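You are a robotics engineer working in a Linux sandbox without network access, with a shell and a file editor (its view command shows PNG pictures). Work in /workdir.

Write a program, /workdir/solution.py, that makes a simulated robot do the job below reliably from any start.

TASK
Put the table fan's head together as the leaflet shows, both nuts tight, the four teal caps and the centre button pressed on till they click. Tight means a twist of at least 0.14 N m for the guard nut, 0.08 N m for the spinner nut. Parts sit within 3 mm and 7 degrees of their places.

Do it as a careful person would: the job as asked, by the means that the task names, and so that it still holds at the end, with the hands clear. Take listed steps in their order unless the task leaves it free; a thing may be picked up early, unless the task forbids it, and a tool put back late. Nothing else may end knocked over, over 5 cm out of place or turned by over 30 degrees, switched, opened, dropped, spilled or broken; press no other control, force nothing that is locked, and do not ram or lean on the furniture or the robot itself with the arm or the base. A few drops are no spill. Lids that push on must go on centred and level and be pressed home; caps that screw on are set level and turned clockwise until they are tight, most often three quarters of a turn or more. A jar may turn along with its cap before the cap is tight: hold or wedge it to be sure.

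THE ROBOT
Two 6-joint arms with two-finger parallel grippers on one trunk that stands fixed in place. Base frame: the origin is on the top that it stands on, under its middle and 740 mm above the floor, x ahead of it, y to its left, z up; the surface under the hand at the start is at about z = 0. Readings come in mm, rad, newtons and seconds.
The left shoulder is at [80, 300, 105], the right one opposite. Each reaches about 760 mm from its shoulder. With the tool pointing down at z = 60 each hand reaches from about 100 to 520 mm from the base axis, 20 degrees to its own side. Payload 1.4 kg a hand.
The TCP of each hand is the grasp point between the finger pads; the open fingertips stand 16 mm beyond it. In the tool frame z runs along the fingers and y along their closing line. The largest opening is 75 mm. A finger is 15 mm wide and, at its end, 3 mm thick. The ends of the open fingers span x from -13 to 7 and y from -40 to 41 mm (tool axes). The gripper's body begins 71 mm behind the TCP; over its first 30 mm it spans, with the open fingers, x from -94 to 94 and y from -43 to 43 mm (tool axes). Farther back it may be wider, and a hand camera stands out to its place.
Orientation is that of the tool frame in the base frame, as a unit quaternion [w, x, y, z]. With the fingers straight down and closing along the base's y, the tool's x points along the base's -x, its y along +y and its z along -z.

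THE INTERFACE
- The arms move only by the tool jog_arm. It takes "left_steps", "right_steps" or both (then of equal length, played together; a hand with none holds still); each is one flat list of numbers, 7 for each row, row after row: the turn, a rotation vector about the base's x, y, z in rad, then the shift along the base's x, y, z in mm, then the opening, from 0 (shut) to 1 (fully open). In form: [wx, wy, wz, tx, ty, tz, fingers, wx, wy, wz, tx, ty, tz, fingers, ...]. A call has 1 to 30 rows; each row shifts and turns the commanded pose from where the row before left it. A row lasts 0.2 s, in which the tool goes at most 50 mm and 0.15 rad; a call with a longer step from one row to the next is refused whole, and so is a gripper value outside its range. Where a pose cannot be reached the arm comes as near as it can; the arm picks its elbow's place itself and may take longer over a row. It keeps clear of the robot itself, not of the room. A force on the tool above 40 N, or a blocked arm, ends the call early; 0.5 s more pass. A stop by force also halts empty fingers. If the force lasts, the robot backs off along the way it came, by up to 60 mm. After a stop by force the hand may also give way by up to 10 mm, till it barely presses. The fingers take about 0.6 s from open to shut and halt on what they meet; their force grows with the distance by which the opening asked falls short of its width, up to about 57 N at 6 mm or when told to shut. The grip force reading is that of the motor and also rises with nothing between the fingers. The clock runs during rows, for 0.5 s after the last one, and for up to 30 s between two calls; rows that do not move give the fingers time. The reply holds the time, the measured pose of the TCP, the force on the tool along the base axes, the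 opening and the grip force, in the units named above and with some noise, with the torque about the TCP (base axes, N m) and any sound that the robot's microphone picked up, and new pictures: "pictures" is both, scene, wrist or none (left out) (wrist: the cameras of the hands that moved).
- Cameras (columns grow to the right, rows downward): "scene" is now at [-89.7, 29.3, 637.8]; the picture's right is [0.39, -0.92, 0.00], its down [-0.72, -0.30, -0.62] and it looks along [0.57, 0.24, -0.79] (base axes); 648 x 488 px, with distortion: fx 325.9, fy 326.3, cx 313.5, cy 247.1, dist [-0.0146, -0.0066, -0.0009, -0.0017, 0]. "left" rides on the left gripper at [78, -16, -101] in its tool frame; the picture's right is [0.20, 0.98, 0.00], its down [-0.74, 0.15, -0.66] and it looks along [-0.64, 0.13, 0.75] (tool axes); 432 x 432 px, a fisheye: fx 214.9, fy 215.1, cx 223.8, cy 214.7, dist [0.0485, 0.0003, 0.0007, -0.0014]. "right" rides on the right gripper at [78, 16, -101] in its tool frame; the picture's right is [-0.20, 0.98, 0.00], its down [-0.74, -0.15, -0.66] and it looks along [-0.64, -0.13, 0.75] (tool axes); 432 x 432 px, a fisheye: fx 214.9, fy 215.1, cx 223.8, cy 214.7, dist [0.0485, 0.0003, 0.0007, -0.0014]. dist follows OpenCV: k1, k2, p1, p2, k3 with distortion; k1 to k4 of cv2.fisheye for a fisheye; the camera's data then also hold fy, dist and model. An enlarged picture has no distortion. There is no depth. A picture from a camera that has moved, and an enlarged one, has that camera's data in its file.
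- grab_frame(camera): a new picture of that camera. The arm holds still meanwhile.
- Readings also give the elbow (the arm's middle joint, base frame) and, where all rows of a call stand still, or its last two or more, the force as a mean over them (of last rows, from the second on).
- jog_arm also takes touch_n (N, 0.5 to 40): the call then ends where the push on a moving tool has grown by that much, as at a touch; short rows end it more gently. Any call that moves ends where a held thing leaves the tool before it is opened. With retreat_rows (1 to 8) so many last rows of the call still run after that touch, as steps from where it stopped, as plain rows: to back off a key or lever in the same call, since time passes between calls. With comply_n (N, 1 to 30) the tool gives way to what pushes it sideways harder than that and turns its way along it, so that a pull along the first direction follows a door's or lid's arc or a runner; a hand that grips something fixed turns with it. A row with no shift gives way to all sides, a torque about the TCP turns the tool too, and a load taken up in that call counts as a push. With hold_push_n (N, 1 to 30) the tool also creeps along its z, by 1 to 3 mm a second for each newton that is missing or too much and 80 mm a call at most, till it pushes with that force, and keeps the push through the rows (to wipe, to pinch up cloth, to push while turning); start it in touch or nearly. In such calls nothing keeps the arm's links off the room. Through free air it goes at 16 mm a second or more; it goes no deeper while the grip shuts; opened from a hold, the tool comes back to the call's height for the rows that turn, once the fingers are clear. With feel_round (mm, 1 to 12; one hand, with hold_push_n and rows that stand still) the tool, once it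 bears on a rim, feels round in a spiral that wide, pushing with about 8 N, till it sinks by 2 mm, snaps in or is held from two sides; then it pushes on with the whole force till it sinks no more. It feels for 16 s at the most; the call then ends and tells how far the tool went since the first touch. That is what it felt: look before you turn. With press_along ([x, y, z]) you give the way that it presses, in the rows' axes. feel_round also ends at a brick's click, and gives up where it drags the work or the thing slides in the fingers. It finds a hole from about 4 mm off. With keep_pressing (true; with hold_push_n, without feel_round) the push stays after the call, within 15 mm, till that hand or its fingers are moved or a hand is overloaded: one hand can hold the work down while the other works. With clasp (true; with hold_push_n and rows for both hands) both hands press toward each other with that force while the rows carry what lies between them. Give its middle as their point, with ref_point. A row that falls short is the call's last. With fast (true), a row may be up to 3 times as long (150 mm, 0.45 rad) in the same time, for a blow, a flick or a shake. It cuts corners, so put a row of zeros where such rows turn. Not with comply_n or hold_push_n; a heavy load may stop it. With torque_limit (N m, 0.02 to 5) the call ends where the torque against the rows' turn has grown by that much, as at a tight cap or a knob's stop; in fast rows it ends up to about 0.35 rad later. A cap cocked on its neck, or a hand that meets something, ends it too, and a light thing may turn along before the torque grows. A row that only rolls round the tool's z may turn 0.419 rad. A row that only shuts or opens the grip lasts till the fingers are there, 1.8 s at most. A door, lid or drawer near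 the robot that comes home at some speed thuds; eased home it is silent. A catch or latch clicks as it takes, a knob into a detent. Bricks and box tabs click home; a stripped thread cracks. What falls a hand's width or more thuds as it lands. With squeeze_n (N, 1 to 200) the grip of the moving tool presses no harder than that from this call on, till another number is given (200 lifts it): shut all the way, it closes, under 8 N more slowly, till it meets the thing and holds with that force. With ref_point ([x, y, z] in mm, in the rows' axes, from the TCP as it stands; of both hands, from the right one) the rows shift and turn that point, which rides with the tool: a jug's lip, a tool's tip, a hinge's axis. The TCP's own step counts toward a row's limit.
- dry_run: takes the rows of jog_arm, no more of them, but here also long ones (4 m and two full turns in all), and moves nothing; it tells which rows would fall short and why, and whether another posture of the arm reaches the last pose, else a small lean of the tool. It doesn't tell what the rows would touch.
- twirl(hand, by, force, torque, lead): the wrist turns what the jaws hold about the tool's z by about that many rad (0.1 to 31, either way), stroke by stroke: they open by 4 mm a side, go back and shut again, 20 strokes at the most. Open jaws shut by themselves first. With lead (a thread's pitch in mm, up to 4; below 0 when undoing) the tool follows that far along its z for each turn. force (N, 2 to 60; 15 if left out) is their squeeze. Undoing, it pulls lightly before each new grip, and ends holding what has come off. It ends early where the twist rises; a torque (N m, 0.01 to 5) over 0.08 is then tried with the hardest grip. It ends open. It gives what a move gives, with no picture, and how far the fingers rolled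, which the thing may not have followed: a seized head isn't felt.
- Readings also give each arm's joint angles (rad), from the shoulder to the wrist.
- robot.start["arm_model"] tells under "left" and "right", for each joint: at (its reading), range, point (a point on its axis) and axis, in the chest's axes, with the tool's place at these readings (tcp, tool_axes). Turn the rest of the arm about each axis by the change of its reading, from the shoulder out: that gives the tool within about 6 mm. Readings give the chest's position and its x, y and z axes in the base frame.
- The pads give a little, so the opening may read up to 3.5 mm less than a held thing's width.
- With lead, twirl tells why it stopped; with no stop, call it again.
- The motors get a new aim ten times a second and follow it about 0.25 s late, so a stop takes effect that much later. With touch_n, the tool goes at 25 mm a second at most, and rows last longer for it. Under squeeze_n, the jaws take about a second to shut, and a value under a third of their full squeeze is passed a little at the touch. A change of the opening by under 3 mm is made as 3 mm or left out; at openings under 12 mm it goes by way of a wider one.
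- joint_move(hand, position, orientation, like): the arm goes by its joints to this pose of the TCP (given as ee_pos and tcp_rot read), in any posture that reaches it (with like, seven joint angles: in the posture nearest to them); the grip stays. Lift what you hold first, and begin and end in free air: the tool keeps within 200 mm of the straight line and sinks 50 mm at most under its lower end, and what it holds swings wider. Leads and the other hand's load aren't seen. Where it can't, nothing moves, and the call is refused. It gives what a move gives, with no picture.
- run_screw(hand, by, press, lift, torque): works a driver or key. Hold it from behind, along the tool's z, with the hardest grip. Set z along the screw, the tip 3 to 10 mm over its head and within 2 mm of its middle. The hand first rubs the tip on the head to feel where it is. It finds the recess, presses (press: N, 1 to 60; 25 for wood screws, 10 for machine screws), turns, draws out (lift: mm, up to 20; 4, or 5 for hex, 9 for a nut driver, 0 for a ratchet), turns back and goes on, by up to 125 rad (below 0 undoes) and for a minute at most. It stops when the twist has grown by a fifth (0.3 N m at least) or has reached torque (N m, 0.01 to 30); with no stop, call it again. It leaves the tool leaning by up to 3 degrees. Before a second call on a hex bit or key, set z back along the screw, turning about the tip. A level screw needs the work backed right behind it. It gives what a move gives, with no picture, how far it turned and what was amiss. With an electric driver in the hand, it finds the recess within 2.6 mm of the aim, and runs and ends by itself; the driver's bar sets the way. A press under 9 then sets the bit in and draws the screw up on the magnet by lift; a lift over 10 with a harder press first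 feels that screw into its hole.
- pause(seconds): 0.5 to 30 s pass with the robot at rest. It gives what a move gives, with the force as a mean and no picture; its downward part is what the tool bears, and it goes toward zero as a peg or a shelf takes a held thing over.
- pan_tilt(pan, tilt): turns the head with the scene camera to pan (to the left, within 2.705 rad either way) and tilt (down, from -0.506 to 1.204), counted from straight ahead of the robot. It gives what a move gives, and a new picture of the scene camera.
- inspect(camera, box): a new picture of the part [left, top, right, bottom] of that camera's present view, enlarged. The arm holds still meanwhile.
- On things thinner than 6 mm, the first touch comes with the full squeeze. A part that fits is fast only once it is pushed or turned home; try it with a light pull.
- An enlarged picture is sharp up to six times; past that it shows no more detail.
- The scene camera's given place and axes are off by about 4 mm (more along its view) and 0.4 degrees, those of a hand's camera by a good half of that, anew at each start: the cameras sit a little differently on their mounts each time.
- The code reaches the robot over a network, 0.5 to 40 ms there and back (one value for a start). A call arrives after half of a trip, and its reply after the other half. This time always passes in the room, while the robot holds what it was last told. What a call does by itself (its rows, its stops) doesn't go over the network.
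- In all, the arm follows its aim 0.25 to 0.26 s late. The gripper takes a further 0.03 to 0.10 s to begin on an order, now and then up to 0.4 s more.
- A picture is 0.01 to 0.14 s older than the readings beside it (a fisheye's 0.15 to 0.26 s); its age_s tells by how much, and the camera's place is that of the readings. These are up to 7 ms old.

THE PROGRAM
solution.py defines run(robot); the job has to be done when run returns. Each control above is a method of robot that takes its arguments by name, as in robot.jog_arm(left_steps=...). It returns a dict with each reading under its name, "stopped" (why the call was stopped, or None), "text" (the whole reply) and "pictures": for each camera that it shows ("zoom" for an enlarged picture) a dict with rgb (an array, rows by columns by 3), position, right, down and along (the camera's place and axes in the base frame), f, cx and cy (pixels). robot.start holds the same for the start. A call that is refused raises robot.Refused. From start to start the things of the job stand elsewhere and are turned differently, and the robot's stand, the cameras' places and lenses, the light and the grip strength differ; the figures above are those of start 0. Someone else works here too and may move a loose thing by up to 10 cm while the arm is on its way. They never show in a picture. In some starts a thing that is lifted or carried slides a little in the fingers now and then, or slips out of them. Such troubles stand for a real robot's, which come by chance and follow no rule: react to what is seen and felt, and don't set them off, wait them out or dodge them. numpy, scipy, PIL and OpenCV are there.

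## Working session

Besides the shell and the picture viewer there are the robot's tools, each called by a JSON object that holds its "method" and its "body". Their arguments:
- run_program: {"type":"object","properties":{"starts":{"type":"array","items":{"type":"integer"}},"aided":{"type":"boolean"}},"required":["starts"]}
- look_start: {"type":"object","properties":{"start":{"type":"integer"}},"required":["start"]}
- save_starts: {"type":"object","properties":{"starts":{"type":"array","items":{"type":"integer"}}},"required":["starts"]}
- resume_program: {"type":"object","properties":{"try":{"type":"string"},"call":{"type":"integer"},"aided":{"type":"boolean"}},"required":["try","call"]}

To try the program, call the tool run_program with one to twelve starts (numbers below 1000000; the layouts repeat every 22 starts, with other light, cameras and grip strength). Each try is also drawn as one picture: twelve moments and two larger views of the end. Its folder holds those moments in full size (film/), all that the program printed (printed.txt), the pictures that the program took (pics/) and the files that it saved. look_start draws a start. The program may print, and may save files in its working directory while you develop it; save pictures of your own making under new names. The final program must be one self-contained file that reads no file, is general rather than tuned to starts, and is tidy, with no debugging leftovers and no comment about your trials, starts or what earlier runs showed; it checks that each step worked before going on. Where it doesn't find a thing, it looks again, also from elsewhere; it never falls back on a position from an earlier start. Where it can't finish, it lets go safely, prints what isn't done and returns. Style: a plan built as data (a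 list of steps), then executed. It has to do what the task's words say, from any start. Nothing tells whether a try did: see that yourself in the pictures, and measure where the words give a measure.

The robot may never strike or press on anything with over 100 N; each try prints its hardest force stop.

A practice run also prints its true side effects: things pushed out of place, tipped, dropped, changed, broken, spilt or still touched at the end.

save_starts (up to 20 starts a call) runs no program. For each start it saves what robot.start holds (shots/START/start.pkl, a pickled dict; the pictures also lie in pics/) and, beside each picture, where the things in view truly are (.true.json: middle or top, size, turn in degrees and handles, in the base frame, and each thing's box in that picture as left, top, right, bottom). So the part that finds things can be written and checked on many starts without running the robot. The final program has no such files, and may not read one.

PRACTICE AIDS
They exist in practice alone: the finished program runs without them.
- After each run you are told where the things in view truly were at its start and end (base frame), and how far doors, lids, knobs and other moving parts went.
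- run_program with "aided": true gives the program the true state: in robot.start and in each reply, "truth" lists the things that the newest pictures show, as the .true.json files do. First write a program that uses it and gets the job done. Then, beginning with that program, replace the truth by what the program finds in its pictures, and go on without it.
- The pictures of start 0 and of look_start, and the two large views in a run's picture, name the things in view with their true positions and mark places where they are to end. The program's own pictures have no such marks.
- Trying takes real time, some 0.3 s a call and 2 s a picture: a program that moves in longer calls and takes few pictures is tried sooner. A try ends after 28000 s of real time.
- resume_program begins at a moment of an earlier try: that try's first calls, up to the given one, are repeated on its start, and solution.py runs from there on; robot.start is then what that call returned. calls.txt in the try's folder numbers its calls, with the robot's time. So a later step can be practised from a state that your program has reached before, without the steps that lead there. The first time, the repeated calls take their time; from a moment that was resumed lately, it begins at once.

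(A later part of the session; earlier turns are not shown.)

```bash
cd /workdir/dev; cat e_arm.py f_hand.py g_room.py
```

```text
# ---------------------------------------------------------------- the arm

class Arm:
    """The left arm's kinematics as read and as they truly are.

    fix holds what the readings miss: the joints' offsets, their sag under gravity, and the seats of the base and the hand.
    """

    SPREAD = np.r_[[0.05] * 6, [1e-6, 0.003, 0.003, 0.02, 0.02, 1e-6], 40, 40, 25, 0.02, 0.02, 0.15, [3] * 3, [0.008] * 3]
    LINK_MASSES = (0, 1.47, 0.98, 0.47, 0.4, 0.8)
    STIFFNESS = np.array([75, 75, 68, 9.6, 9.6, 9.6])

    def __init__(self, start):
        model = start["arm_model"]["left"]
        chest = pose(start["chest position"], rotation_of(start["chest axes"]))
        self.moving = [k for k, (low, high) in enumerate(model["range"]) if high > low]
        self.home, self.limits = np.array(model["at"])[self.moving], np.array(model["range"])[self.moving]
        self.pivots = carry(chest, np.array(model["point"])[self.moving])
        self.axes = np.array(model["axis"])[self.moving] @ chest[:3, :3].T
        self.axes /= np.linalg.norm(self.axes, axis=1, keepdims=True)
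        self.tool = chest @ pose(model["tcp"], rotation_of(model["tool_axes"]))
        self.twists = np.zeros((6, 4, 4))
        for twist, axis, pivot in zip(self.twists, self.axes, self.pivots):
            twist[:3, :3], twist[:3, 3] = skew(axis), np.cross(pivot, axis)
        self.twists_twice = self.twists @ self.twists
        p = self.pivots
        self.mass_centres = np.array([p[0], (p[1] + p[2]) / 2, (p[2] + p[3]) / 2, (p[3] + p[4]) / 2,
                                      p[5] + 20 * self.axes[5], p[5] - 45 * self.axes[5]])
        self.fix, self.base_seat, self.hand_seat, self.sightings = np.zeros(24), np.eye(4), np.eye(4), []

    def links(self, joints):
        """How each link has moved from its home, and the joints' axes and pivots."""
        angle = (joints - self.home)[:, None, None]
        links = np.eye(4) + np.sin(angle) * self.twists + (1 - np.cos(angle)) * self.twists_twice
        for k in range(1, 6):
            links[k] = links[k - 1] @ links[k]
        turns = links[:, :3, :3]
        return links, (turns @ self.axes[..., None])[..., 0], (turns @ self.pivots[..., None])[..., 0] + links[:, :3, 3]

    def read_pose(self, joints):
        return self.links(joints)[0][5] @ self.tool

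    def loads(self, joints):
        """The torque of gravity about each joint, in N m."""
        links, axes, pivots = self.links(joints)
        centres = (links[:, :3, :3] @ self.mass_centres[..., None])[..., 0] + links[:, :3, 3]
        weights = 9.81e-3 * np.array(self.LINK_MASSES)
        levers = np.cumsum((weights[:, None] * centres)[::-1], 0)[::-1] - np.cumsum(weights[::-1])[::-1, None] * pivots
        return axes[:, 1] * levers[:, 0] - axes[:, 0] * levers[:, 1]

    def bend(self, joints):
        return self.fix[:6] + self.fix[6:12] * self.loads(joints)

    def true_pose(self, joints, read=None):
        """Where the tool truly is; read is its pose reading, which is finer than the joints' own."""
        bent = self.read_pose(joints + self.bend(joints))
        if read is not None:
            bent = bent @ inverse(self.read_pose(joints)) @ read
        return self.base_seat @ bent @ self.hand_seat

    def solve(self, goal, joints, margin=0.0):
        """The joint readings near the given ones that truly put the tool at the goal, or None."""
        aim = inverse(self.base_seat) @ goal @ inverse(self.hand_seat)
        low, high = self.limits.T
        bend, lever = self.bend(joints), np.array([1, 1, 1, 200, 200, 200])
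        for attempt in range(30):
            links, axes, pivots = self.links(joints + bend)
            here = links[5] @ self.tool
            miss = gap(aim, here) * lever
            if miss @ miss < 4e-4:
                bend, before = self.bend(joints), bend
                joints = joints + before - bend
                return joints if self.room(joints) >= margin else None
            slope = np.c_[np.cross(axes, here[:3, 3] - pivots), axes] * lever
            step = np.linalg.solve(slope @ slope.T + (1 + 0.02 * miss @ miss) * np.eye(6), slope @ miss)
            joints, before = np.clip(joints + step * min(1, 0.5 / np.abs(step).max()), low, high), joints
            if attempt > 3 and np.abs(joints - before).max() < 1e-4 * math.sqrt(miss @ miss):
                break
        return None

    def strain(self, joints, point, force):
        """How far the joints' aims must lie beyond them for the tool to push with the force (N) at its point."""
        links, axes, pivots = self.links(joints)
        return np.cross(axes, (carry(links[5] @ self.tool, point) - pivots) / 1000) @ force / self.STIFFNESS

    def room(self, joints):
        return min((joints - self.limits[:, 0]).min(), (self.limits[:, 1] - joints).min())

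    def bearing(self, point):
        return math.atan2(point[1] - self.pivots[0, 1], point[0] - self.pivots[0, 0])

    def learn(self, joints, read, fit, known, axes=range(6)):
        """Refines fix by the sighting of a thing whose pose is known in the given ones of its six axes."""
        axes = list(axes)
        spread = np.linalg.inv(fit.information + np.diag([1e-3] * 3 + [10.0] * 3)) + np.diag([0.5] * 3 + [0.002] * 3) ** 2
        weight = np.linalg.inv(np.linalg.cholesky(spread[np.ix_(axes, axes)])) @ np.eye(6)[axes]
        self.sightings.append((joints, read, inverse(self.true_pose(joints, read)) @ fit.at, known, weight))
        for _ in range(3):
            normal, pull = np.diag(self.SPREAD ** -2.0), -self.fix / self.SPREAD ** 2
            for joints, read, seen, known, weight in self.sightings:
                tool = self.true_pose(joints, read)
                thing = tool @ seen
                _, axes, pivots = self.links(joints + self.bend(joints))
                axes, pivots = axes @ self.base_seat[:3, :3].T, carry(self.base_seat, pivots)
                by_joint = np.c_[np.cross(axes, thing[:3, 3] - pivots), axes].T
                by_base = seat_slope(np.eye(3), thing[:3, 3] - self.base_seat[:3, 3])
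                by_hand = seat_slope(tool[:3, :3], thing[:3, 3] - tool[:3, 3])
                slope = weight @ np.c_[by_joint, by_joint * self.loads(joints), by_base, by_hand]
                miss = weight @ gap(known, thing)
                trust = 1 / (1 + miss @ miss / 25) if len(self.sightings) > 6 else 1.0
                normal, pull = normal + trust * slope.T @ slope, pull + trust * slope.T @ miss
            self.fix = self.fix + np.linalg.solve(normal, pull)
            self.base_seat, self.hand_seat = nudged(np.eye(4), self.fix[12:18]), nudged(np.eye(4), self.fix[18:])

    def anchor(self):
        """Moves the true frame so that the arm's base stands in it as it is read; gives that move."""
        move = inverse(upright(self.base_seat[:3, 3] * [1, 1, 0], yaw_of(self.base_seat)))
        self.base_seat = move @ self.base_seat
        return move


def seat_slope(axes, lever):
    """How a pose at the end of the lever follows small shifts and turns along the axes."""
    return np.block([[axes, -skew(lever) @ axes], [np.zeros((3, 3)), axes]])


# ---------------------------------------------------------------- the hand and its camera

FULL_OPENING = 75.0
STILL = np.zeros(6)


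class Trouble(Exception):
    """A move or a step has not gone as it should."""


def camera_of(picture):
    return pose(picture["position"], rotation_of([picture["right"], picture["down"], picture["along"]]))


class Hand:
    """The left hand, moved and seen in true coordinates.

    aim holds the joint angles that were last commanded, and lag how far they are to lie beyond those that are wanted.
    """

    def __init__(self, robot):
        self.robot, self.arm, self.opening = robot, Arm(robot.start), FULL_OPENING
        self.sounds = []
        self.note(robot.pause(seconds=0.5))
        self.aim, self.lag = self.here(), np.zeros(6)
        self.lens = robot.grab_frame(camera="left")["pictures"]["left"]
        self.mount = inverse(self.read) @ camera_of(self.lens)

    def note(self, reply):
        w, x, y, z = reply["left_tcp_rot"]
        self.read = pose(reply["left_ee_pos"], Rotation.from_quat([x, y, z, w]).as_matrix())
        self.joints = np.array(reply["left_joint angles"])[self.arm.moving]
        self.force, self.moment = np.array(reply.get("left_mean force", reply["left_force"])), np.array(reply["left_moment"])
        self.width, self.stopped, self.reply = reply["left_gripper_width"], reply["stopped"], reply
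        self.sounds += [line for line in reply["text"].splitlines() if line.startswith("heard")]

    def rest(self):
        """Waits till the arm stands still."""
        stopped = self.stopped
        for _ in range(5):
            before = self.read
            self.note(self.robot.pause(seconds=0.5))
            if np.linalg.norm(gap(self.read, before)[:3]) < 0.8:
                break
        self.stopped = stopped

    @property
    def at(self):
        return self.arm.true_pose(self.joints, self.read)

    @property
    def tip(self):
        return carry(self.at, TIP)

    def here(self):
        """The joint readings, refined by the pose reading."""
        joints = self.arm.solve(self.at, self.joints, -1.0)
        return self.joints if joints is None else joints

    def trim(self, share=1.0):
        """Learns the lag from where the arm has come to rest in free air."""
        self.lag = self.lag + share * (self.aim - self.here() - self.lag)

    def rows(self, path, pace):
        """Rows for jog_arm along a path of joint angles, and the angles after each; the tool goes at most pace mm in a row."""
        rows, stops = [], []
        for start, end in zip(path, path[1:]):
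            count = 1
            while np.abs(end - start).max() > 1e-6:
                joints = [start + (end - start) * k / count for k in range(count + 1)]
                poses = [self.arm.read_pose(angles) for angles in joints]
                steps = np.array([gap(b, a) for a, b in zip(poses, poses[1:])])
                excess = max(np.linalg.norm(steps[:, :3], axis=1).max() / pace, np.linalg.norm(steps[:, 3:], axis=1).max() / 0.145)
                if excess <= 1:
                    rows, stops = rows + list(steps), stops + joints[1:]
                    break
                count = max(count + 1, int(count * excess))
        return rows, stops

    def flat(self, rows):
        return [float(value) for row in rows for value in (*row[3:], *row[:3], self.opening / FULL_OPENING)]

    def drive(self, path, pace=20.0, before=0, after=1, **options):
        """Commands a path of joint angles, with so many still rows before and after it."""
        low, high = self.arm.limits.T
        rows, stops = self.rows([self.aim, *(np.clip(joints + self.lag, low + 0.01, high - 0.01) for joints in path)], pace)
        stops = [self.aim] * before + stops + [stops[-1] if stops else self.aim] * after
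        rows = [STILL] * before + rows + [STILL] * after
        for first in range(0, len(rows), 30):
            self.note(self.robot.jog_arm(left_steps=self.flat(rows[first:first + 30]), **options))
            self.aim = self.here() if self.stopped else stops[:first + 30][-1]
            if self.stopped and "torque" in self.stopped:
                break
            if self.stopped:
                raise Trouble(f"the arm was stopped: {self.stopped.split(';')[0]}")

    def chain(self, poses):
        """The joint angles that lead from here through the poses."""
        path = [self.joints]
        for goal in poses:
            path.append(self.arm.solve(goal, path[-1]))
            if path[-1] is None:
                raise Trouble("a pose is out of reach")
        return path[1:]

    def follow(self, poses, pace=20.0, pushes=None, **options):
        """Goes through the poses; at each it pushes down with its one of the pushes (N)."""
        path = self.chain(poses)
        if pushes is not None:
            path = [joints + self.arm.strain(joints, TIP, -push * UP) for joints, push in zip(path, pushes)]
        self.drive(path, pace, **options)

    def glide(self, goal, pace=20.0, **options):
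        """Moves along a straight line."""
        self.follow(between(self.at, goal), pace, **options)

    def settle(self, goal, across=0.6, upright=1.2, tries=4):
        """Glides to the goal, in free air, and corrects till the readings are that near to it."""
        for _ in range(tries + 1):
            miss = gap(goal, self.at)
            if math.hypot(*miss[:2]) < across and abs(miss[2]) < upright and np.linalg.norm(miss[3:]) < DEG:
                break
            self.trim(0.8)
            self.glide(goal, 8.0)

    def set_fingers(self, opening, **options):
        self.opening = min(opening, FULL_OPENING)
        self.drive([], **options)

    def has_clicked(self):
        return any("snap" in sound or "click" in sound for sound in self.sounds)

    def view_of(self, picture):
        view = View(picture, self.at @ self.mount)
        view.joints, view.read = self.joints, self.read
        return view

    def frame(self):
        return self.view_of(self.robot.grab_frame(camera="left")["pictures"]["left"])

    def zoom(self, points, border=4.0):
        """An enlarged view of the points and a border (mm) around them, or None if they are out of sight."""
        wide = View(self.lens, self.at @ self.mount)
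        pixels = wide.pixels(points)
        pixels = pixels[wide.shows(pixels)]
        if len(pixels) < 0.3 * len(points):
            return None
        middle = (pixels.min(0) + pixels.max(0)) / 2
        half = max(np.ptp(pixels, axis=0).max() / 2 + border * wide.scale(np.mean(points, 0)), 30)
        box = np.clip(np.r_[middle - half, middle + half], 0, np.tile(wide.size - 1, 2))
        return self.view_of(self.robot.inspect(camera="left", box=[float(edge) for edge in box])["pictures"]["zoom"])

    def fingers(self):
        return finger_mesh(self.width), self.at


def between(start, goal, length=12.0, angle=0.1):
    """Poses along the straight line from start (left out) to goal."""
    step = gap(goal, start)
    count = math.ceil(max(np.linalg.norm(step[:3]) / length, np.linalg.norm(step[3:]) / angle, 1e-6))
    return [nudged(start, step * k / count) for k in range(1, count + 1)]


# ---------------------------------------------------------------- room for the hand

BOARD = 11.0
TIP = np.array([7.5, 0.0, 16.0])
OWN_SIDE = -60.0
OTHER_SIDE = np.array([(x, OWN_SIDE - 130, 0, 130, 0, 300) for x in range(380, 800, 50)], float)


class Part:
    """A thing and where it was last seen; once it sits on a host, it goes along with that."""

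    def __init__(self, kind, local, host=None):
        self.kind, self.local, self.host = kind, local, host

    @property
    def at(self):
        return self.host.at @ self.local if self.host else self.local

    @at.setter
    def at(self, there):
        self.local, self.host = there, None

    @property
    def tipped(self):
        return tilt_of(self.at) > 10 * DEG

    @property
    def place(self):
        return self.at[:3, 3]

    @property
    def screen(self):
        return self.kind.mesh, self.at

    @property
    def ball(self):
        return carry(self.at, UP * self.kind.height / 2), math.hypot(self.kind.radius, self.kind.height / 2)

    def rings(self):
        rings = self.kind.bulk.copy()
        feet = carry(self.at, rings[:, [0, 1, 4]])
        rings[:, 5] += feet[:, 2] - rings[:, 4]
        rings[:, [0, 1, 4]] = feet
        return rings


def rings_of(parts):
    return np.vstack([part.rings() for part in parts] + [OTHER_SIDE])


def clearance(points, rings, enough=30.0):
    """The least distance from the points to the rings, up to enough; it is below 0 inside them."""
    low, high = points.min(0) - enough, points.max(0) + enough
    rings = rings[(rings[:, :2] + rings[:, 3:4] > low[:2]).all(1) & (rings[:, :2] - rings[:, 3:4] < high[:2]).all(1) & (rings[:, 5] > low[2])]
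    points = points[points[:, 2] < rings[:, 5].max(initial=-1e3) + enough]
    if not len(points):
        return enough
    off = np.hypot(points[:, :1] - rings[:, 0], points[:, 1:2] - rings[:, 1])
    beside = np.maximum(np.where(rings[:, 2] > 0, rings[:, 2], -1e3) - off, off - rings[:, 3])
    above = np.maximum(rings[:, 4] - points[:, 2:], points[:, 2:] - rings[:, 5])
    return min(enough, np.where((beside > 0) & (above > 0), np.hypot(beside, above), np.maximum(beside, above)).min())


def strewn(corners, pitch):
    """Points over a quad, at most pitch apart."""
    a, b, c, d = corners
    u, v = (np.linspace(0, 1, 2 + int(max(np.linalg.norm(p), np.linalg.norm(q)) / pitch))
            for p, q in ((b - a, c - d), (d - a, c - b)))
    u, v = (grid.reshape(-1, 1) for grid in np.meshgrid(u, v))
    return (a * (1 - u) + b * u) * (1 - v) + (d * (1 - u) + c * u) * v


def skin(mesh, pitch):
    points = np.vstack([strewn(corners, pitch) for corners in mesh.points[mesh.quads]])
    return points[np.unique(np.rint(points * 2 / pitch), axis=0, return_index=True)[1]]


def block(low, high):
    (x0, y0, z0), (x1, y1, z1) = low, high
    outline = np.array([(x0, y0), (x1, y0), (x1, y1), (x0, y1)], float)
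    middle = np.tile(outline.mean(0), (4, 1))
    return [np.c_[ring, np.full(4, z)] for ring, z in ((middle, z0), (outline, z0), (outline, z1), (middle, z1))]


class HandBulk:
    """Points over the hand, in the tool's frame."""

    def __init__(self):
        camera = [carry(pose((84, -18, -110), turn([0, -42 * DEG, 0])), ring) for ring in block((-13, -14, -13), (13, 14, 13))]
        body = Mesh(block((-95, -45, -95), (10, 45, -62)), lathe([(30, -150), (30, -95)], 12, (-44, 0)),
                    lathe([(0, -215), (45, -215), (45, -150)], 12, (-44, 0)), block((-16, -22, -128), (70, 4, -108)), camera)
        self.body, self.fingers = skin(body, 14.0), skin(finger_mesh(0.02), 7.0)

    def points(self, opening):
        return np.vstack([self.body, self.fingers + np.sign(self.fingers[:, 1:2]) * [0, opening / 2, 0]])


def gripping(point, azimuth, lean):
    """The tool's pose with the lowest corners of its fingertips to both sides of the point."""
    axes = leaning(azimuth, lean)
    return pose(point - axes @ TIP, axes)


def stance_of(tool):
    """The azimuth and the lean of a tool."""
    azimuth = math.atan2(-tool[0, 1], tool[1, 1])
    return azimuth, math.atan2(tool[:3, 2] @ heading(azimuth), -tool[2, 2])
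```

```bash
cd /workdir/dev; cat g_spot.py h_bench.py h_find.py
```

```text
# ---------------------------------------------------------------- spotting things from afar

CELL = 2.0
GRID = np.stack(np.meshgrid(np.arange(0, 1000, CELL), np.arange(-200, 560, CELL), indexing="ij"), -1)


class Look:
    """How a kind shows: its tint against the board (log ratios of red and of blue to green, and of the brightness),
    the bands that bear it (inner and outer radius, height), the quality of a fit that can be trusted, and the heights
    over the board at which it may stand."""

    def __init__(self, tint, bands, trusted=0.5, feet=(0.0,)):
        self.tint, self.bands, self.trusted, self.feet = np.array(tint), bands, trusted, feet

    def likeness(self, tints):
        """How far each tint is this one's, from 0 to 1."""
        strength = math.hypot(*self.tint[:2])
        spread = np.array([0.04 + 0.2 * strength] * 2 + [0.25 + 0.4 * strength])
        own, tints = self.tint / spread, tints / spread
        share = np.clip(tints @ own / (own @ own), 0, 1.3)
        return (np.minimum(share, 1) ** 2 * np.exp(-((tints - share[..., None] * own) ** 2).sum(-1) / 2)).astype(np.float32)


LOOKS = {
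    HOUSING: Look((0.19, -0.05, 0.55), [(12, 28, 62)]),
    REAR_GUARD: Look((0.12, 0.04, 0.5), [(78, 82, 29), (17, 26, 3)]),
    FRONT_GUARD: Look((0.12, 0.04, 0.5), [(78, 82, 5), (9, 21, 42)]),
    PROPELLER: Look((-0.42, 0.42, 0.13), [(5, 14, 20), (28, 56, 9)]),
    GUARD_NUT: Look((0.11, 0.09, 0.26), [(12, 18, 12)], 0.38),
    SPINNER_NUT: Look((0.72, -0.62, 0.13), [(0, 10, 13)]),
    BUTTON: Look((0.36, -0.73, 0.39), [(0, 14, 13)]),
    STAND: Look((0.37, -0.28, 0.34), [(8, 12, 8)]),
    CAP: Look((-0.62, 0.06, 0.05), [(0, 5.5, 12)]),
    SPACER: Look((0.12, 0.08, -0.6), [(0, 6, 6)], 0.4, (PEG_SHOULDER, 0.0)),
}


def tints_of(rgb, blur):
    red, green, blue = np.moveaxis(np.log(cv2.GaussianBlur(rgb.astype(np.float32), (0, 0), blur) + 4), -1, 0)
    return np.dstack([red - green, blue - green, (red + green + blue) / 3])


def band_mean(image, inner, outer):
    span = np.arange(-math.ceil(outer / CELL), math.ceil(outer / CELL) + 1) * CELL
    radius = np.hypot(*np.meshgrid(span, span))
    kernel = ((radius >= inner) & (radius <= outer)).astype(np.float32)
    return cv2.filter2D(image, -1, kernel / kernel.sum(), borderType=cv2.BORDER_CONSTANT)


class Chart:
    """A wide view, laid out on level grids. fingers holds the points of each finger."""

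    RANGE = 440.0

    def __init__(self, view, fingers):
        self.view, self.levels = view, {}
        pixels = np.dstack(np.indices(view.rgb.shape[:2])[::-1])
        self.free = view.shows(pixels).astype(np.uint8)
        for finger in view.pixels(fingers):
            cv2.fillConvexPoly(self.free, cv2.convexHull(finger.astype(np.int32)), 0)
            self.free[int(np.percentile(finger[:, 1], 80)):] = 0
        self.free = cv2.erode(self.free, np.ones((7, 7), np.uint8)).astype(np.float32)
        self.near = np.linalg.norm(GRID - view.eye[:2], axis=-1) < self.RANGE
        ground = np.linalg.norm(view.on_level(pixels, BOARD) - view.eye, axis=-1) < self.RANGE
        tints = tints_of(view.rgb, 2.5)[ground & (self.free > 0)]
        board = np.median(tints[np.argsort(tints[:, 0] + tints[:, 1])[:len(tints) // 5]], 0)
        board = np.median(tints[np.abs(tints - board)[:, :2].max(1) < 0.08], 0)
        self.tints = tints_of(view.rgb, 0.7) - board
        self.bare = (np.abs(self.laid(tints_of(view.rgb, 1.7) - board, BOARD)[..., :2]).max(-1) < 0.07) * self.seen(BOARD)

    def laid(self, image, z):
        if z not in self.levels:
            self.levels[z] = self.view.pixels(np.dstack([GRID, np.full(GRID.shape[:2], z)]))
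        return sample(image, self.levels[z])

    def seen(self, z):
        return self.laid(self.free, z) * self.near

    def spots(self, kind, most=8):
        """The likeliest places of things of this kind, on or next to the board, each with its score."""
        look = LOOKS[kind]
        like, foot = look.likeness(self.tints) * self.free, BOARD + look.feet[0]
        score = 1.0
        for inner, outer, height in look.bands:
            seen = band_mean(self.seen(foot + height), inner, outer)
            score = score * band_mean(self.laid(like, foot + height) * self.near, inner, outer).clip(0) / np.maximum(seen, 0.75)
        around = np.minimum(self.laid(like, foot), self.laid(like, foot + look.bands[0][2]))
        edge = max(outer for _, outer, _ in look.bands) * 1.15 + 4
        score = score ** (1 / len(look.bands)) - band_mean(around, edge, edge + 8)
        score *= np.minimum(band_mean(self.bare, kind.radius, kind.radius + 24) / 0.15, 1) * (GRID[..., 1] > OWN_SIDE)
        found = []
        while len(found) < most and score.max() > 0.3:
            cell = np.unravel_index(np.argmax(score), score.shape)
            found.append((float(score[cell]), np.r_[GRID[cell], foot]))
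            score[np.linalg.norm(GRID - GRID[cell], axis=-1) < min(1.8 * kind.radius, 45) + 3] = 0
        return found


# ---------------------------------------------------------------- looking and moving among the parts

RESTING = (6, 6, 1.5, 0.01, 0.01, 0.3)
TIPPED = (8, 8, 5, 0.2, 0.2, 0.3)


class Bench:
    """The hand among the parts."""

    def __init__(self, robot):
        self.robot, self.hand, self.bulk = robot, Hand(robot), HandBulk()
        self.arm, self.parts, self.held, self.in_hand = self.hand.arm, [], None, None

    def others(self, *left_out):
        return [part for part in self.parts if part is not self.held and part not in left_out]

    def moving_points(self):
        points = self.bulk.points(max(self.hand.opening, self.hand.width))
        if self.held:
            points = np.vstack([points, carry(self.in_hand, skin(self.held.kind.mesh, 9.0))])
        return points

    def room_along(self, path, points, rings):
        """The least clearance of the tool's points, from the rings and the board, on a path of joint readings."""
        least = 30.0
        for start, end in zip(path, path[1:]):
            count = 1 + int(np.abs(end - start) @ [50, 50, 35, 20, 15, 10])
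            for k in range(count + 1):
                there = carry(self.arm.true_pose(start + (end - start) * k / count), points)
                least = min(least, clearance(there, rings), there[:, 2].min() - BOARD)
        return least

    def allowed(self, path):
        """Whether the robot agrees to the path of joint readings."""
        stops = [start + (end - start) * k / 4 for start, end in zip(path, path[1:]) for k in range(4)] + [path[-1]]
        poses = [self.arm.read_pose(joints) for joints in stops]
        try:
            text = self.robot.dry_run(left_steps=self.hand.flat([gap(b, a) for a, b in zip(poses, poses[1:])]))["text"]
        except self.robot.Refused:
            return False
        return "fall short" not in text

    def raised(self, tool, joints, height):
        """Joint readings with the fingertips at least that high, leaning more or drawn back where need be."""
        tip, (azimuth, lean) = carry(tool, TIP), stance_of(tool)
        if tip[2] >= height:
            return joints
        for more, back in ((0, 0), (5, 0), (10, 0), (15, 10), (10, 30), (20, 30), (10, 60), (25, 60), (15, 100)):
            point = np.r_[tip[:2], height] - back * heading(self.arm.bearing(tip))
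            found = self.arm.solve(gripping(point, azimuth, lean + more * DEG), joints, 0.02)
            if found is not None:
                return found
        return None

    def rise(self, by):
        """Lifts the empty fingers straight up."""
        hand = self.hand
        path = [self.raised(hand.at, hand.joints, hand.tip[2] + by * share) for share in (0.5, 1.0)]
        hand.drive([joints for joints in path if joints is not None], 10.0, after=0)

    def travel(self, goal):
        """Takes the hand to the goal over whatever stands between."""
        here, there = self.hand.here(), self.arm.solve(goal, self.arm.home)
        if there is None:
            raise Trouble("a pose is out of reach")
        points, rings = self.moving_points(), rings_of(self.others())
        start, end = (self.room_along([joints, joints], points, rings) for joints in (here, there))
        wanted = min(12.0, *(room - 0.2 * abs(room) - 0.3 for room in (start, max(end, -2.0))))
        for height in (0, 60, 90, 120, 150, 175, 200, 230):
            path = [here, self.raised(self.hand.at, here, height), self.raised(goal, there, height), there]
            if all(joints is not None for joints in path) and self.room_along(path, points, rings) >= wanted and self.allowed(path):
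                break
        else:
            raise Trouble("no free way for the hand")
        self.hand.drive(path[1:], 22.0 if self.held else 35.0, after=0)
        self.hand.rest()
        self.hand.trim(0.4)

    def screens(self, part):
        """The fingers and the parts that may hide some of this one from the camera."""
        eye, found = (self.hand.at @ self.hand.mount)[:3, 3], [self.hand.fingers()]
        middle, size = part.ball
        for other in self.parts:
            centre, radius = other.ball
            share = np.clip((centre - eye) @ (middle - eye) / np.sum((middle - eye) ** 2), 0, 1)
            if other is not part and np.linalg.norm(eye + share * (middle - eye) - centre) < radius + share * size:
                found.append(other.screen)
        return found

    def sight(self, part, reach, sigma, guesses=None, level=False, view=None):
        """Fits the part, from the guessed poses, to an enlarged picture of where it is expected."""
        mesh = part.kind.mesh
        view = view or self.hand.zoom(carry(part.at, mesh.points), reach + 2)
        if view is None:
            return Fit(part.at, np.zeros((6, 6)), 0.0, 0), None
        screens = self.screens(part)
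        fit = locate(view, mesh, guesses or [part.at], reach, sigma, screens, level)
        show(view, [(mesh, fit.at)], part.kind.name, fit, screens)
        return fit, view

    def sight_lying(self, part, reach):
        """Finds a loose part within reach of where it is thought to lie; tells whether it did."""
        kind, look = part.kind, LOOKS[part.kind]
        standing = not part.tipped and part.place[2] < BOARD + 20
        if not standing:
            fit, _ = self.sight(part, reach, TIPPED)
        else:
            eye, middle = (self.hand.at @ self.hand.mount)[:3, 3], part.ball[0]
            moves = [(middle - eye) * (BOARD + foot - part.place[2]) / (middle - eye)[2] for foot in look.feet]
            guesses = [at for move in moves for at in turned(shifted(part.at, move), kind, 12)]
            fit, view = self.sight(part, reach, RESTING, guesses, level=True)
            if kind.period and view:
                fit, _ = self.sight(part, 1, RESTING, turned(fit.at, kind, 3), level=True, view=view)
        say(' lying', kind.name, f'{fit.quality:.2f}', fit.count, fit.at[:3, 3], gap(fit.at, part.at) * K6)
        if fit.quality < look.trusted or fit.count < 25:
            return False
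        part.at = upright(fit.at[:3, 3], yaw_of(fit.at)) if standing else fit.at
        return True


def turned(at, kind, step):
    """The pose at all turns that look different, so close that the part's rim goes about step mm from one to the next."""
    count = math.ceil(kind.period * kind.radius / step) if kind.period else 1
    return [at @ upright((0, 0, 0), wrap(k / count, 1) * (kind.period or 0)) for k in range(count)]


def deepened(at, eye, shares):
    """The pose at several distances along the line of sight."""
    return [shifted(at, (at[:3, 3] - eye) * share) for share in shares]


# ---------------------------------------------------------------- finding the parts

COUNTS = {REAR_GUARD: 1, FRONT_GUARD: 1, PROPELLER: 1, GUARD_NUT: 1, BUTTON: 1, SPINNER_NUT: 1, CAP: 4, STAND: 1, SPACER: 1}
LOOKOUTS = [(490, -8), (340, -20), (200, -50), (170, -12)]
SPARE_LOOKOUTS = [(340, 2), (470, -22), (420, -35), (270, -35), (180, -70), (180, 15), (490, 3)]
CALIBRATION_STANCES = [(-110, 100, 165, 0, 25), (-10, 0, 160, 0, 35), (0, 0, 145, 40, 35), (0, 0, 145, -40, 35), (0, 0, 180, 0, 50),
                       (-45, 0, 130, 0, 18), (65, -15, 170, 15, 45), (-75, 40, 100, -30, 25), (-60, -50, 130, 35, 28)]
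UNCALIBRATED = (10, 10, 10, 0.1, 0.1, 0.1)
DEPTHS = (0, -0.03, 0.03, -0.06, 0.06)


class Finder(Bench):
    """Finds the parts, and the arm's own errors."""

    def __init__(self, robot):
        super().__init__(robot)
        self.housing, self.bare = None, np.zeros(GRID.shape[:2], bool)

    def all_of(self, kind):
        return [part for part in self.parts if part.kind is kind]

    def charts(self, lookouts):
        """A chart from each lookout (distance from the arm's base, bearing in degrees) that the hand can get to."""
        hand = self.hand
        for distance, bearing in lookouts:
            distance = np.clip(distance, 170, 490)
            height, lean = (np.interp(distance, (170, 200, 340, 490), row) for row in ((150, 168, 168, 175), (5, 10, 10, 30)))
            hand.opening = 0.0
            try:
                self.travel(gripping(np.r_[self.arm.pivots[0, :2], height] + distance * heading(bearing * DEG), bearing * DEG, lean * DEG))
            except Trouble as trouble:
                say('lookout', distance, bearing, trouble)
                continue
            chart = Chart(hand.frame(), carry(hand.at, finger_mesh(hand.width).points).reshape(2, -1, 3))
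            show(chart.view, [part.screen for part in self.parts], f'lookout {distance:.0f} {bearing:.0f}')
            yield chart

    def find_housing(self):
        for chart in self.charts([(300, -15)] + LOOKOUTS + SPARE_LOOKOUTS):
            for score, place in chart.spots(HOUSING, 3):
                part = Part(HOUSING, pose(place))
                guesses = [at for start in deepened(part.at, chart.view.eye, DEPTHS) for at in turned(start, HOUSING, 12)]
                fit, _ = self.sight(part, 40, UNCALIBRATED, guesses)
                say('housing', f'{score:.2f} {fit.quality:.2f}', place, fit.at[:3, 3], yaw_of(fit.at) / DEG)
                if fit.quality > LOOKS[HOUSING].trusted:
                    part.at = upright(np.r_[fit.at[:2, 3], BOARD], yaw_of(fit.at))
                    self.housing, self.parts = part, [part]
                    return
        raise Trouble("the housing is not to be seen")

    def find_fingers(self):
        """Corrects the camera's mount by where the fingers show in its pictures; tells whether they did."""
        hand, mesh, sigma = self.hand, finger_mesh(self.hand.width), (3, 3, 3, 1e-5, 1e-5, 1e-5)
        tips = [carry(hand.at, [(x, side * (hand.width / 2 + 3), z) for x in (-20, 7) for z in (-20, 16)]) for side in (-1, 1)]
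        both, *each = [hand.zoom(points) for points in (np.vstack(tips), *tips)]
        fit = locate(both, mesh, deepened(hand.at, both.eye, (0, -0.02, 0.02)), 6, sigma)
        fit = refine(each, mesh, fit.at, hand.at, sigma, reaches=(8, 6, 4, 3))
        for view in each: show(view, [(mesh, fit.at)], "fingers", fit)
        say('fingers', f'{fit.quality:.2f}', gap(fit.at, hand.at)[:3])
        if fit.quality > 0.35:
            hand.mount = inverse(fit.at) @ both.camera
        return fit.quality > 0.35

    def calibrate(self):
        """Learns the arm's errors from the housing, seen in several postures."""
        hand, housing, fingers_found = self.hand, self.housing, False
        out, hand.opening = heading(self.arm.bearing(housing.place)), FULL_OPENING
        for along, beside, height, swing, lean in CALIBRATION_STANCES:
            point = housing.place + along * out + beside * np.cross(UP, out) + height * UP
            try:
                self.travel(gripping(point, self.arm.bearing(point) + swing * DEG, lean * DEG))
            except Trouble as trouble:
                say('stance', trouble)
                continue
            fingers_found = fingers_found or self.find_fingers()
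            learnt = len(self.arm.sightings)
            guesses = deepened(housing.at, (hand.at @ hand.mount)[:3, 3], DEPTHS if learnt < 3 else (0,))
            fit, view = self.sight(housing, 6 if learnt >= 3 else 16 if learnt else 30, UNCALIBRATED, guesses)
            say(' cal', f'{fit.quality:.2f}', gap(fit.at, housing.at) * K6)
            if fit.quality > 0.45:
                self.arm.learn(view.joints, view.read, fit, housing.at)
        if len(self.arm.sightings) < 6 or not fingers_found:
            raise Trouble("too few pictures show the housing and the fingers clearly")
        housing.at = self.arm.anchor() @ housing.at

    def is_taken(self, part):
        """Whether another known thing stands where this one is thought to be."""
        middle = part.ball[0][None]
        for other in self.others(part):
            if {part.kind, other.kind} not in ({BUTTON, STAND}, {SPACER, PEG}):
                rings = other.rings()
                rings = rings[rings[:, 4] < BOARD + 40] * [1, 1, 0, 1, 0, 1] + [0, 0, 0, 0, 0, 30]
                if clearance(middle, rings) < 0.6 * min(part.kind.radius, 20):
                    return True
        return False

    def recognise(self, part, chart, near=None):
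        """Looks for the part in the chart, wherever no other known thing stands; tells whether it was found."""
        spots = chart.spots(part.kind)
        if near is not None:
            spots.sort(key=lambda spot: np.linalg.norm(spot[1] - near) / 400 - spot[0])
        tried = 0
        for score, place in spots:
            part.at = pose(place)
            if tried < 3 and not self.is_taken(part):
                tried += 1
                say('spot', part.kind.name, f'{score:.2f}', place)
                if (self.sight_lying(part, 6 + 0.15 * part.kind.radius) or score > 0.5 and self.sight_tipped(part)) and not self.is_taken(part):
                    return True
        return False

    def sight_tipped(self, part):
        """Finds a small part that lies tipped at about its place; tells whether it did."""
        if part.kind not in (BUTTON, CAP, SPINNER_NUT):
            return False
        middle, centred = part.ball[0], pose(-UP * part.kind.height / 2)
        guesses = [pose(middle, turn(heading(way) * tilt * DEG)) @ centred
                   for tilt in (25, 45, 65, 90) for way in np.arange(12) * 30 * DEG]
        fit, _ = self.sight(part, 14, TIPPED, guesses, level=True)
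        say(' tipped', f'{fit.quality:.2f}', fit.count, fit.at[:3, 3], tilt_of(fit.at) / DEG)
        if fit.quality < LOOKS[part.kind].trusted + 0.1 or fit.count < 25:
            return False
        part.at = fit.at
        return True

    def missing(self):
        return [kind for kind, count in COUNTS.items() if len(self.all_of(kind)) < count]

    def survey(self):
        """Finds all the parts, and the bare stretches of the board."""
        for number, chart in enumerate(self.charts(LOOKOUTS + SPARE_LOOKOUTS), 1):
            self.bare |= chart.bare > 0.5
            for kind in self.missing():
                while kind in self.missing() and self.recognise(part := Part(kind, np.eye(4)), chart):
                    self.parts.append(part)
            if number >= len(LOOKOUTS) and set(self.missing()) <= {STAND}:
                return
        raise Trouble("not to be seen: " + ", ".join(kind.name for kind in self.missing() if kind is not STAND))

    def search(self, part):
        """Finds a part again that is not where it was."""
        last = part.at
        distance, bearing = np.linalg.norm((part.place - self.arm.pivots[0])[:2]), self.arm.bearing(part.place) / DEG
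        nearby = [(distance - 30, bearing), (distance - 110, bearing + 12), (distance + 30, bearing - 12)]
        for chart in self.charts(nearby + LOOKOUTS + SPARE_LOOKOUTS):
            if self.recognise(part, chart, last[:3, 3]):
                return
            part.at = last
        raise Trouble(f"the {part.kind.name} is not to be seen")
```

```bash
cd /workdir/dev; cat i_grip.py
```

```text
# ---------------------------------------------------------------- taking parts and putting them down

HELD = (1.5, 1.5, 1.5, 0.04, 0.04, 0.04)
SLID = (5, 5, 5, 0.2, 0.2, 0.2)
LEANS = np.array([0, 8, 16, 22, 26, 30, 33, 37, 41, 45, 49, 52, 55]) * DEG


class Grip:
    """Where the fingertips take a part (one of the points, in its frame), how wide it is there, and the best lean."""

    def __init__(self, points, width, lean, squeeze, spare=14.0):
        self.points, self.width, self.lean, self.squeeze = np.array(points, float), width, lean * DEG, squeeze
        self.opening = width + spare


GRIPS = {
    REAR_GUARD: Grip([at + 35.5 * UP for at in PIN_PLACES], 6, 41, 200, 22),
    GUARD_NUT: Grip([(0, 0, 3.5)], 39, 30, 30),
    SPACER: Grip([(0, 0, 3)], 15, 30, 25),
    PROPELLER: Grip([(0, 0, 13)], 30, 33, 40),
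    SPINNER_NUT: Grip([(0, 0, 3)], 25, 30, 30),
    FRONT_GUARD: Grip([(0, 0, 37.5)], 44, 33, 40),
    CAP: Grip([(0, 0, 6.5)], 15, 33, 25, 11),
    BUTTON: Grip([(0, 0, 7.5)], 34, 33, 25),
}


class Seat:
    """Where a part belongs on its host.

    On its way down the part passes gates (height over the seat, how closely it must be lined up there), the last one with
    the push (N); it lies by itself at the height rest. A keyed part fits again after each quarter turn. swing is how the
    hand had best be turned there.
    """

    def __init__(self, host, place, gates, rest=0.0, push=2.5, keyed=False, swing=0.0):
        self.host, self.local, self.gates, self.rest, self.push = host, pose(place), gates, rest, push
        self.keyed, self.swing, self.rise = keyed, swing * DEG, gates[0][0] + 8

    @property
    def at(self):
        return self.host.at @ self.local

    def receive(self, part, height=0.0, angle=0.0):
        """From now on the part counts as sitting here, that high and turned by about the angle."""
        part.host, part.local = self.host, self.local @ upright(height * UP, angle - self.keyed * wrap(angle, 90 * DEG))


def spot_seat(place):
    """A seat on the bare board."""
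    return Seat(Part(None, pose(place)), (0, 0, 0), [(6, 2.0)])


class Handler(Finder):
    """Takes parts and carries them."""

    def merit(self, tool, rise, points, rings, least=3.0, best_swing=0.0):
        """How well the tool can stand here and rise; None if it cannot."""
        merit = 0.0
        for height in (rise, 0):
            joints = self.arm.solve(shifted(tool, height * UP), self.arm.home, 0.03)
            if joints is None:
                return None
            merit += 10 * min(self.arm.room(joints), 0.25)
        there, rings = carry(tool, points), rings[rings[:, 5] > carry(tool, TIP)[2] - 1]
        low = there[np.linalg.norm(there - carry(tool, TIP), axis=1) > 60, 2].min() - BOARD
        room = min(low, *(clearance(there + height * UP, rings, 12) for height in (0, 15, 30, 50, 75)))
        swing = wrap(stance_of(tool)[0] - self.arm.bearing(tool[:3, 3]))
        return merit + room - (4.5 if best_swing else 1.5) * abs(swing - best_swing) if room > least else None

    def set_ways(self, part, in_hand, seat):
        """The tool's poses that put a part on its seat, the best first, each with its merit."""
        if seat.keyed:
            turns = np.arange(4) * 90 * DEG
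        else:
            turns = self.arm.bearing(seat.at[:3, 3]) - stance_of(seat.at @ inverse(in_hand))[0] + np.arange(-75, 76, 15) * DEG
        rings = rings_of(self.others(part))
        points, rings = self.bulk.points(GRIPS[part.kind].opening), rings[rings[:, 5] > seat.at[2, 3] + 2]
        tools = [seat.at @ upright((0, 0, 0), angle) @ inverse(in_hand) for angle in turns]
        ways = [(self.merit(tool, seat.rise, points, rings, -2.0, seat.swing), tool) for tool in tools]
        return best_first(ways)

    def grips(self, part, rings, leans=LEANS):
        """The tool's poses that take a part, the best first, each with its merit."""
        grip, ways = GRIPS[part.kind], []
        points = self.bulk.points(grip.opening)
        for point in carry(part.at, grip.points):
            if part.tipped:
                azimuths = math.atan2(part.at[1, 2], part.at[0, 2]) + np.array([0, math.pi])
            else:
                azimuths = self.arm.bearing(point) + np.arange(-75, 76, 15) * DEG
            for tool in (gripping(point, azimuth, lean) for azimuth in azimuths for lean in leans):
                merit = self.merit(tool, 15, points, rings)
                if merit is not None:
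                    ways.append((merit - 0.3 * abs(stance_of(inverse(part.at) @ tool)[1] - grip.lean) / DEG, tool))
        return best_first(ways)

    def way_to_take(self, part, seat):
        """The tool's pose that best takes the part so that it can be put on the seat, or None."""
        ways, onward = [], {}
        for merit, tool in self.grips(part, rings_of(self.others(part))):
            key = len(onward) if seat.keyed else round(stance_of(inverse(part.at) @ tool)[1] / DEG)
            if key not in onward:
                onward[key] = self.set_ways(part, inverse(tool) @ part.at, seat)
            ways += [(merit + further, tool) for further, _ in onward[key][:1]]
        for merit, tool in best_first(ways)[:30]:
            low = self.arm.solve(tool, self.arm.home)
            high = self.raised(tool, low, 100)
            if high is not None and self.allowed([self.hand.here(), high, low]):
                say('way', part.kind.name, f'merit {merit:.1f}', np.array(stance_of(tool)) / DEG)
                return tool
        return None

    def reach_for(self, part, tool):
        """Lowers the open fingers round the part by sight; tells whether it was where the tool's pose takes it."""
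        hand, planned = self.hand, part.at
        point, stance = carry(inverse(part.at) @ tool, TIP), stance_of(tool)
        hand.opening = GRIPS[part.kind].opening
        self.travel(self.arm.true_pose(self.raised(tool, self.arm.solve(tool, self.arm.home), carry(tool, TIP)[2] + 32)))
        for reach, rise in ((12, 15), (4, 0)):
            if not self.sight_lying(part, reach):
                self.rise(20)
                self.search(part)
                return False
            if np.linalg.norm(carry(part.at, point) - carry(planned, point)) > 8:
                return False
            hand.settle(gripping(carry(part.at, point) + rise * UP, *stance), *((2.0, 3.0) if rise else (0.7, 1.0)))
        return True

    def take(self, part, seat):
        """Takes the part and lifts it; where no grip suits the seat, the part is first put in a handier place."""
        hand, grip = self.hand, GRIPS[part.kind]
        for _ in range(6):
            tool = self.way_to_take(part, seat)
            if tool is None and seat.host.kind is None:
                break
            if tool is None:
                self.move_aside(part)
            elif self.reach_for(part, tool):
                state(self, ' down')
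                hand.set_fingers(0, squeeze_n=grip.squeeze)
                state(self, ' shut')
                if part.kind is SPACER and part.place[2] > BOARD + PEG_SHOULDER / 2 and not self.all_of(PEG):
                    self.parts.append(Part(PEG, pose(np.r_[part.place[:2], BOARD])))
                self.held, self.in_hand = part, inverse(hand.at) @ part.at
                self.check_grip()
                hand.glide(shifted(hand.at, 15 * UP), 6.0)
                self.check_hold()
                return
        raise Trouble(f"no way to take the {part.kind.name}")

    def has_hold(self):
        return self.held is not None and self.hand.width > 0.55 * GRIPS[self.held.kind].width - 1.5

    def check_grip(self):
        if not self.has_hold():
            raise Trouble(f"the {self.held.kind.name} is not between the fingers")

    def check_hold(self):
        """Finds how the held part sits in the fingers; gives the picture in which that showed."""
        part, hand = self.held, self.hand
        self.check_grip()
        part.at = hand.at @ self.in_hand
        fit, view = self.sight(part, 3, HELD)
        if fit.quality < LOOKS[part.kind].trusted:
            guesses = [hand.at @ pose(TIP, turn([0, angle * DEG, 0])) @ pose(-TIP) @ self.in_hand for angle in (0, -7, 7, -15, 15, -25, 25)]
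            fit, view = max((fit, view), self.sight(part, 10, SLID, guesses), key=lambda found: found[0].quality)
        say(' held', f'{fit.quality:.2f}', gap(fit.at, part.at) * K6, hand.width)
        if fit.quality > 0.3:
            part.at, self.in_hand = fit.at, inverse(hand.at) @ fit.at
        return view

    def bring(self, seat):
        """Carries the held part to above its seat; gives the angle at which it is to go on."""
        for _, tool in self.set_ways(self.held, self.in_hand, seat)[:5]:
            above = shifted(tool, seat.rise * UP)
            if self.allowed([self.hand.here(), self.arm.solve(above, self.arm.home), self.arm.solve(tool, self.arm.home)]):
                self.travel(above)
                return yaw_of(inverse(seat.at) @ tool @ self.in_hand)
        raise Trouble(f"no way to set the {self.held.kind.name}")

    def release(self):
        """Opens the fingers and lifts them off."""
        part, hand = self.held, self.hand
        part.at, self.held = hand.at @ self.in_hand, None
        hand.set_fingers(GRIPS[part.kind].opening)
        state(self, ' open')
        self.rise(22)

    def future_rings(self):
        """The bulk of the guards as they will sit on the housing."""
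        return rings_of([Part(REAR_GUARD, pose(REAR_GUARD_FOOT * UP), self.housing),
                         Part(FRONT_GUARD, pose((REAR_GUARD_FOOT + FRONT_GUARD_FOOT) * UP), self.housing)])

    def is_handy(self, part, others):
        """Whether the part can be taken well from where it lies, even with the guards on."""
        ways = self.grips(part, np.vstack([rings_of(others), self.future_rings()]), LEANS[4:])
        return bool(ways) and ways[0][0] > 7

    def free_spot(self, part):
        """A seat on the bare board near the part, from which it can be taken well."""
        radius, others = part.kind.radius, self.others(part)
        bare = band_mean(self.bare.astype(np.float32), 0, min(radius, 40) + 12) > 0.97
        distance = np.linalg.norm(GRID - self.arm.pivots[0, :2], axis=-1)
        places = GRID[bare & (distance > 270) & (distance < 600)][::7]
        room = np.min([np.linalg.norm(places - other.place[:2], axis=1) - radius - (115 if other is self.housing else other.kind.radius)
                       for other in others], 0)
        cost = np.linalg.norm(places - part.place[:2], axis=1) - 6 * np.minimum(room, 32)
        tried = []
        for place in places[room > 12][np.argsort(cost[room > 12])]:
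            if len(tried) < 12 and all(np.linalg.norm(place - before) > 25 for before in tried):
                tried.append(place)
                if part.kind.radius > 60 or self.is_handy(Part(part.kind, pose(np.r_[place, BOARD])), others):
                    return spot_seat(np.r_[place, BOARD])
        raise Trouble(f"no room on the board for the {part.kind.name}")

    def put_down(self, seat):
        """Stands the held part on a spot of the board."""
        part, hand = self.held, self.hand
        angle = self.bring(seat)
        self.check_hold()
        tool = seat.at @ upright((0, 0, 0), angle) @ inverse(self.in_hand)
        hand.settle(shifted(tool, 4 * UP), 2.0, 1.5)
        tool[:2, 3] = hand.at[:2, 3]
        hand.follow([tool, tool], 3.0, [0, 0.7])
        state(self, ' put')
        self.release()
        if not self.sight_lying(part, 8):
            self.search(part)

    def move_aside(self, part):
        seat = self.free_spot(part)
        say('aside', part.kind.name, part.place, seat.at[:3, 3])
        if self.held is not part:
            self.take(part, seat)
        self.put_down(seat)

    def clear_the_way(self):
        """Moves those parts aside that the guards would put out of reach."""
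        for part in list(self.parts):
            near = np.linalg.norm((part.place - self.housing.place)[:2]) < 150
            if near and part.kind in (GUARD_NUT, SPINNER_NUT, SPACER, CAP, BUTTON) and not self.is_handy(part, [self.housing]):
                self.move_aside(part)


def best_first(ways):
    return sorted((way for way in ways if way[0] is not None), key=lambda way: -way[0])
```

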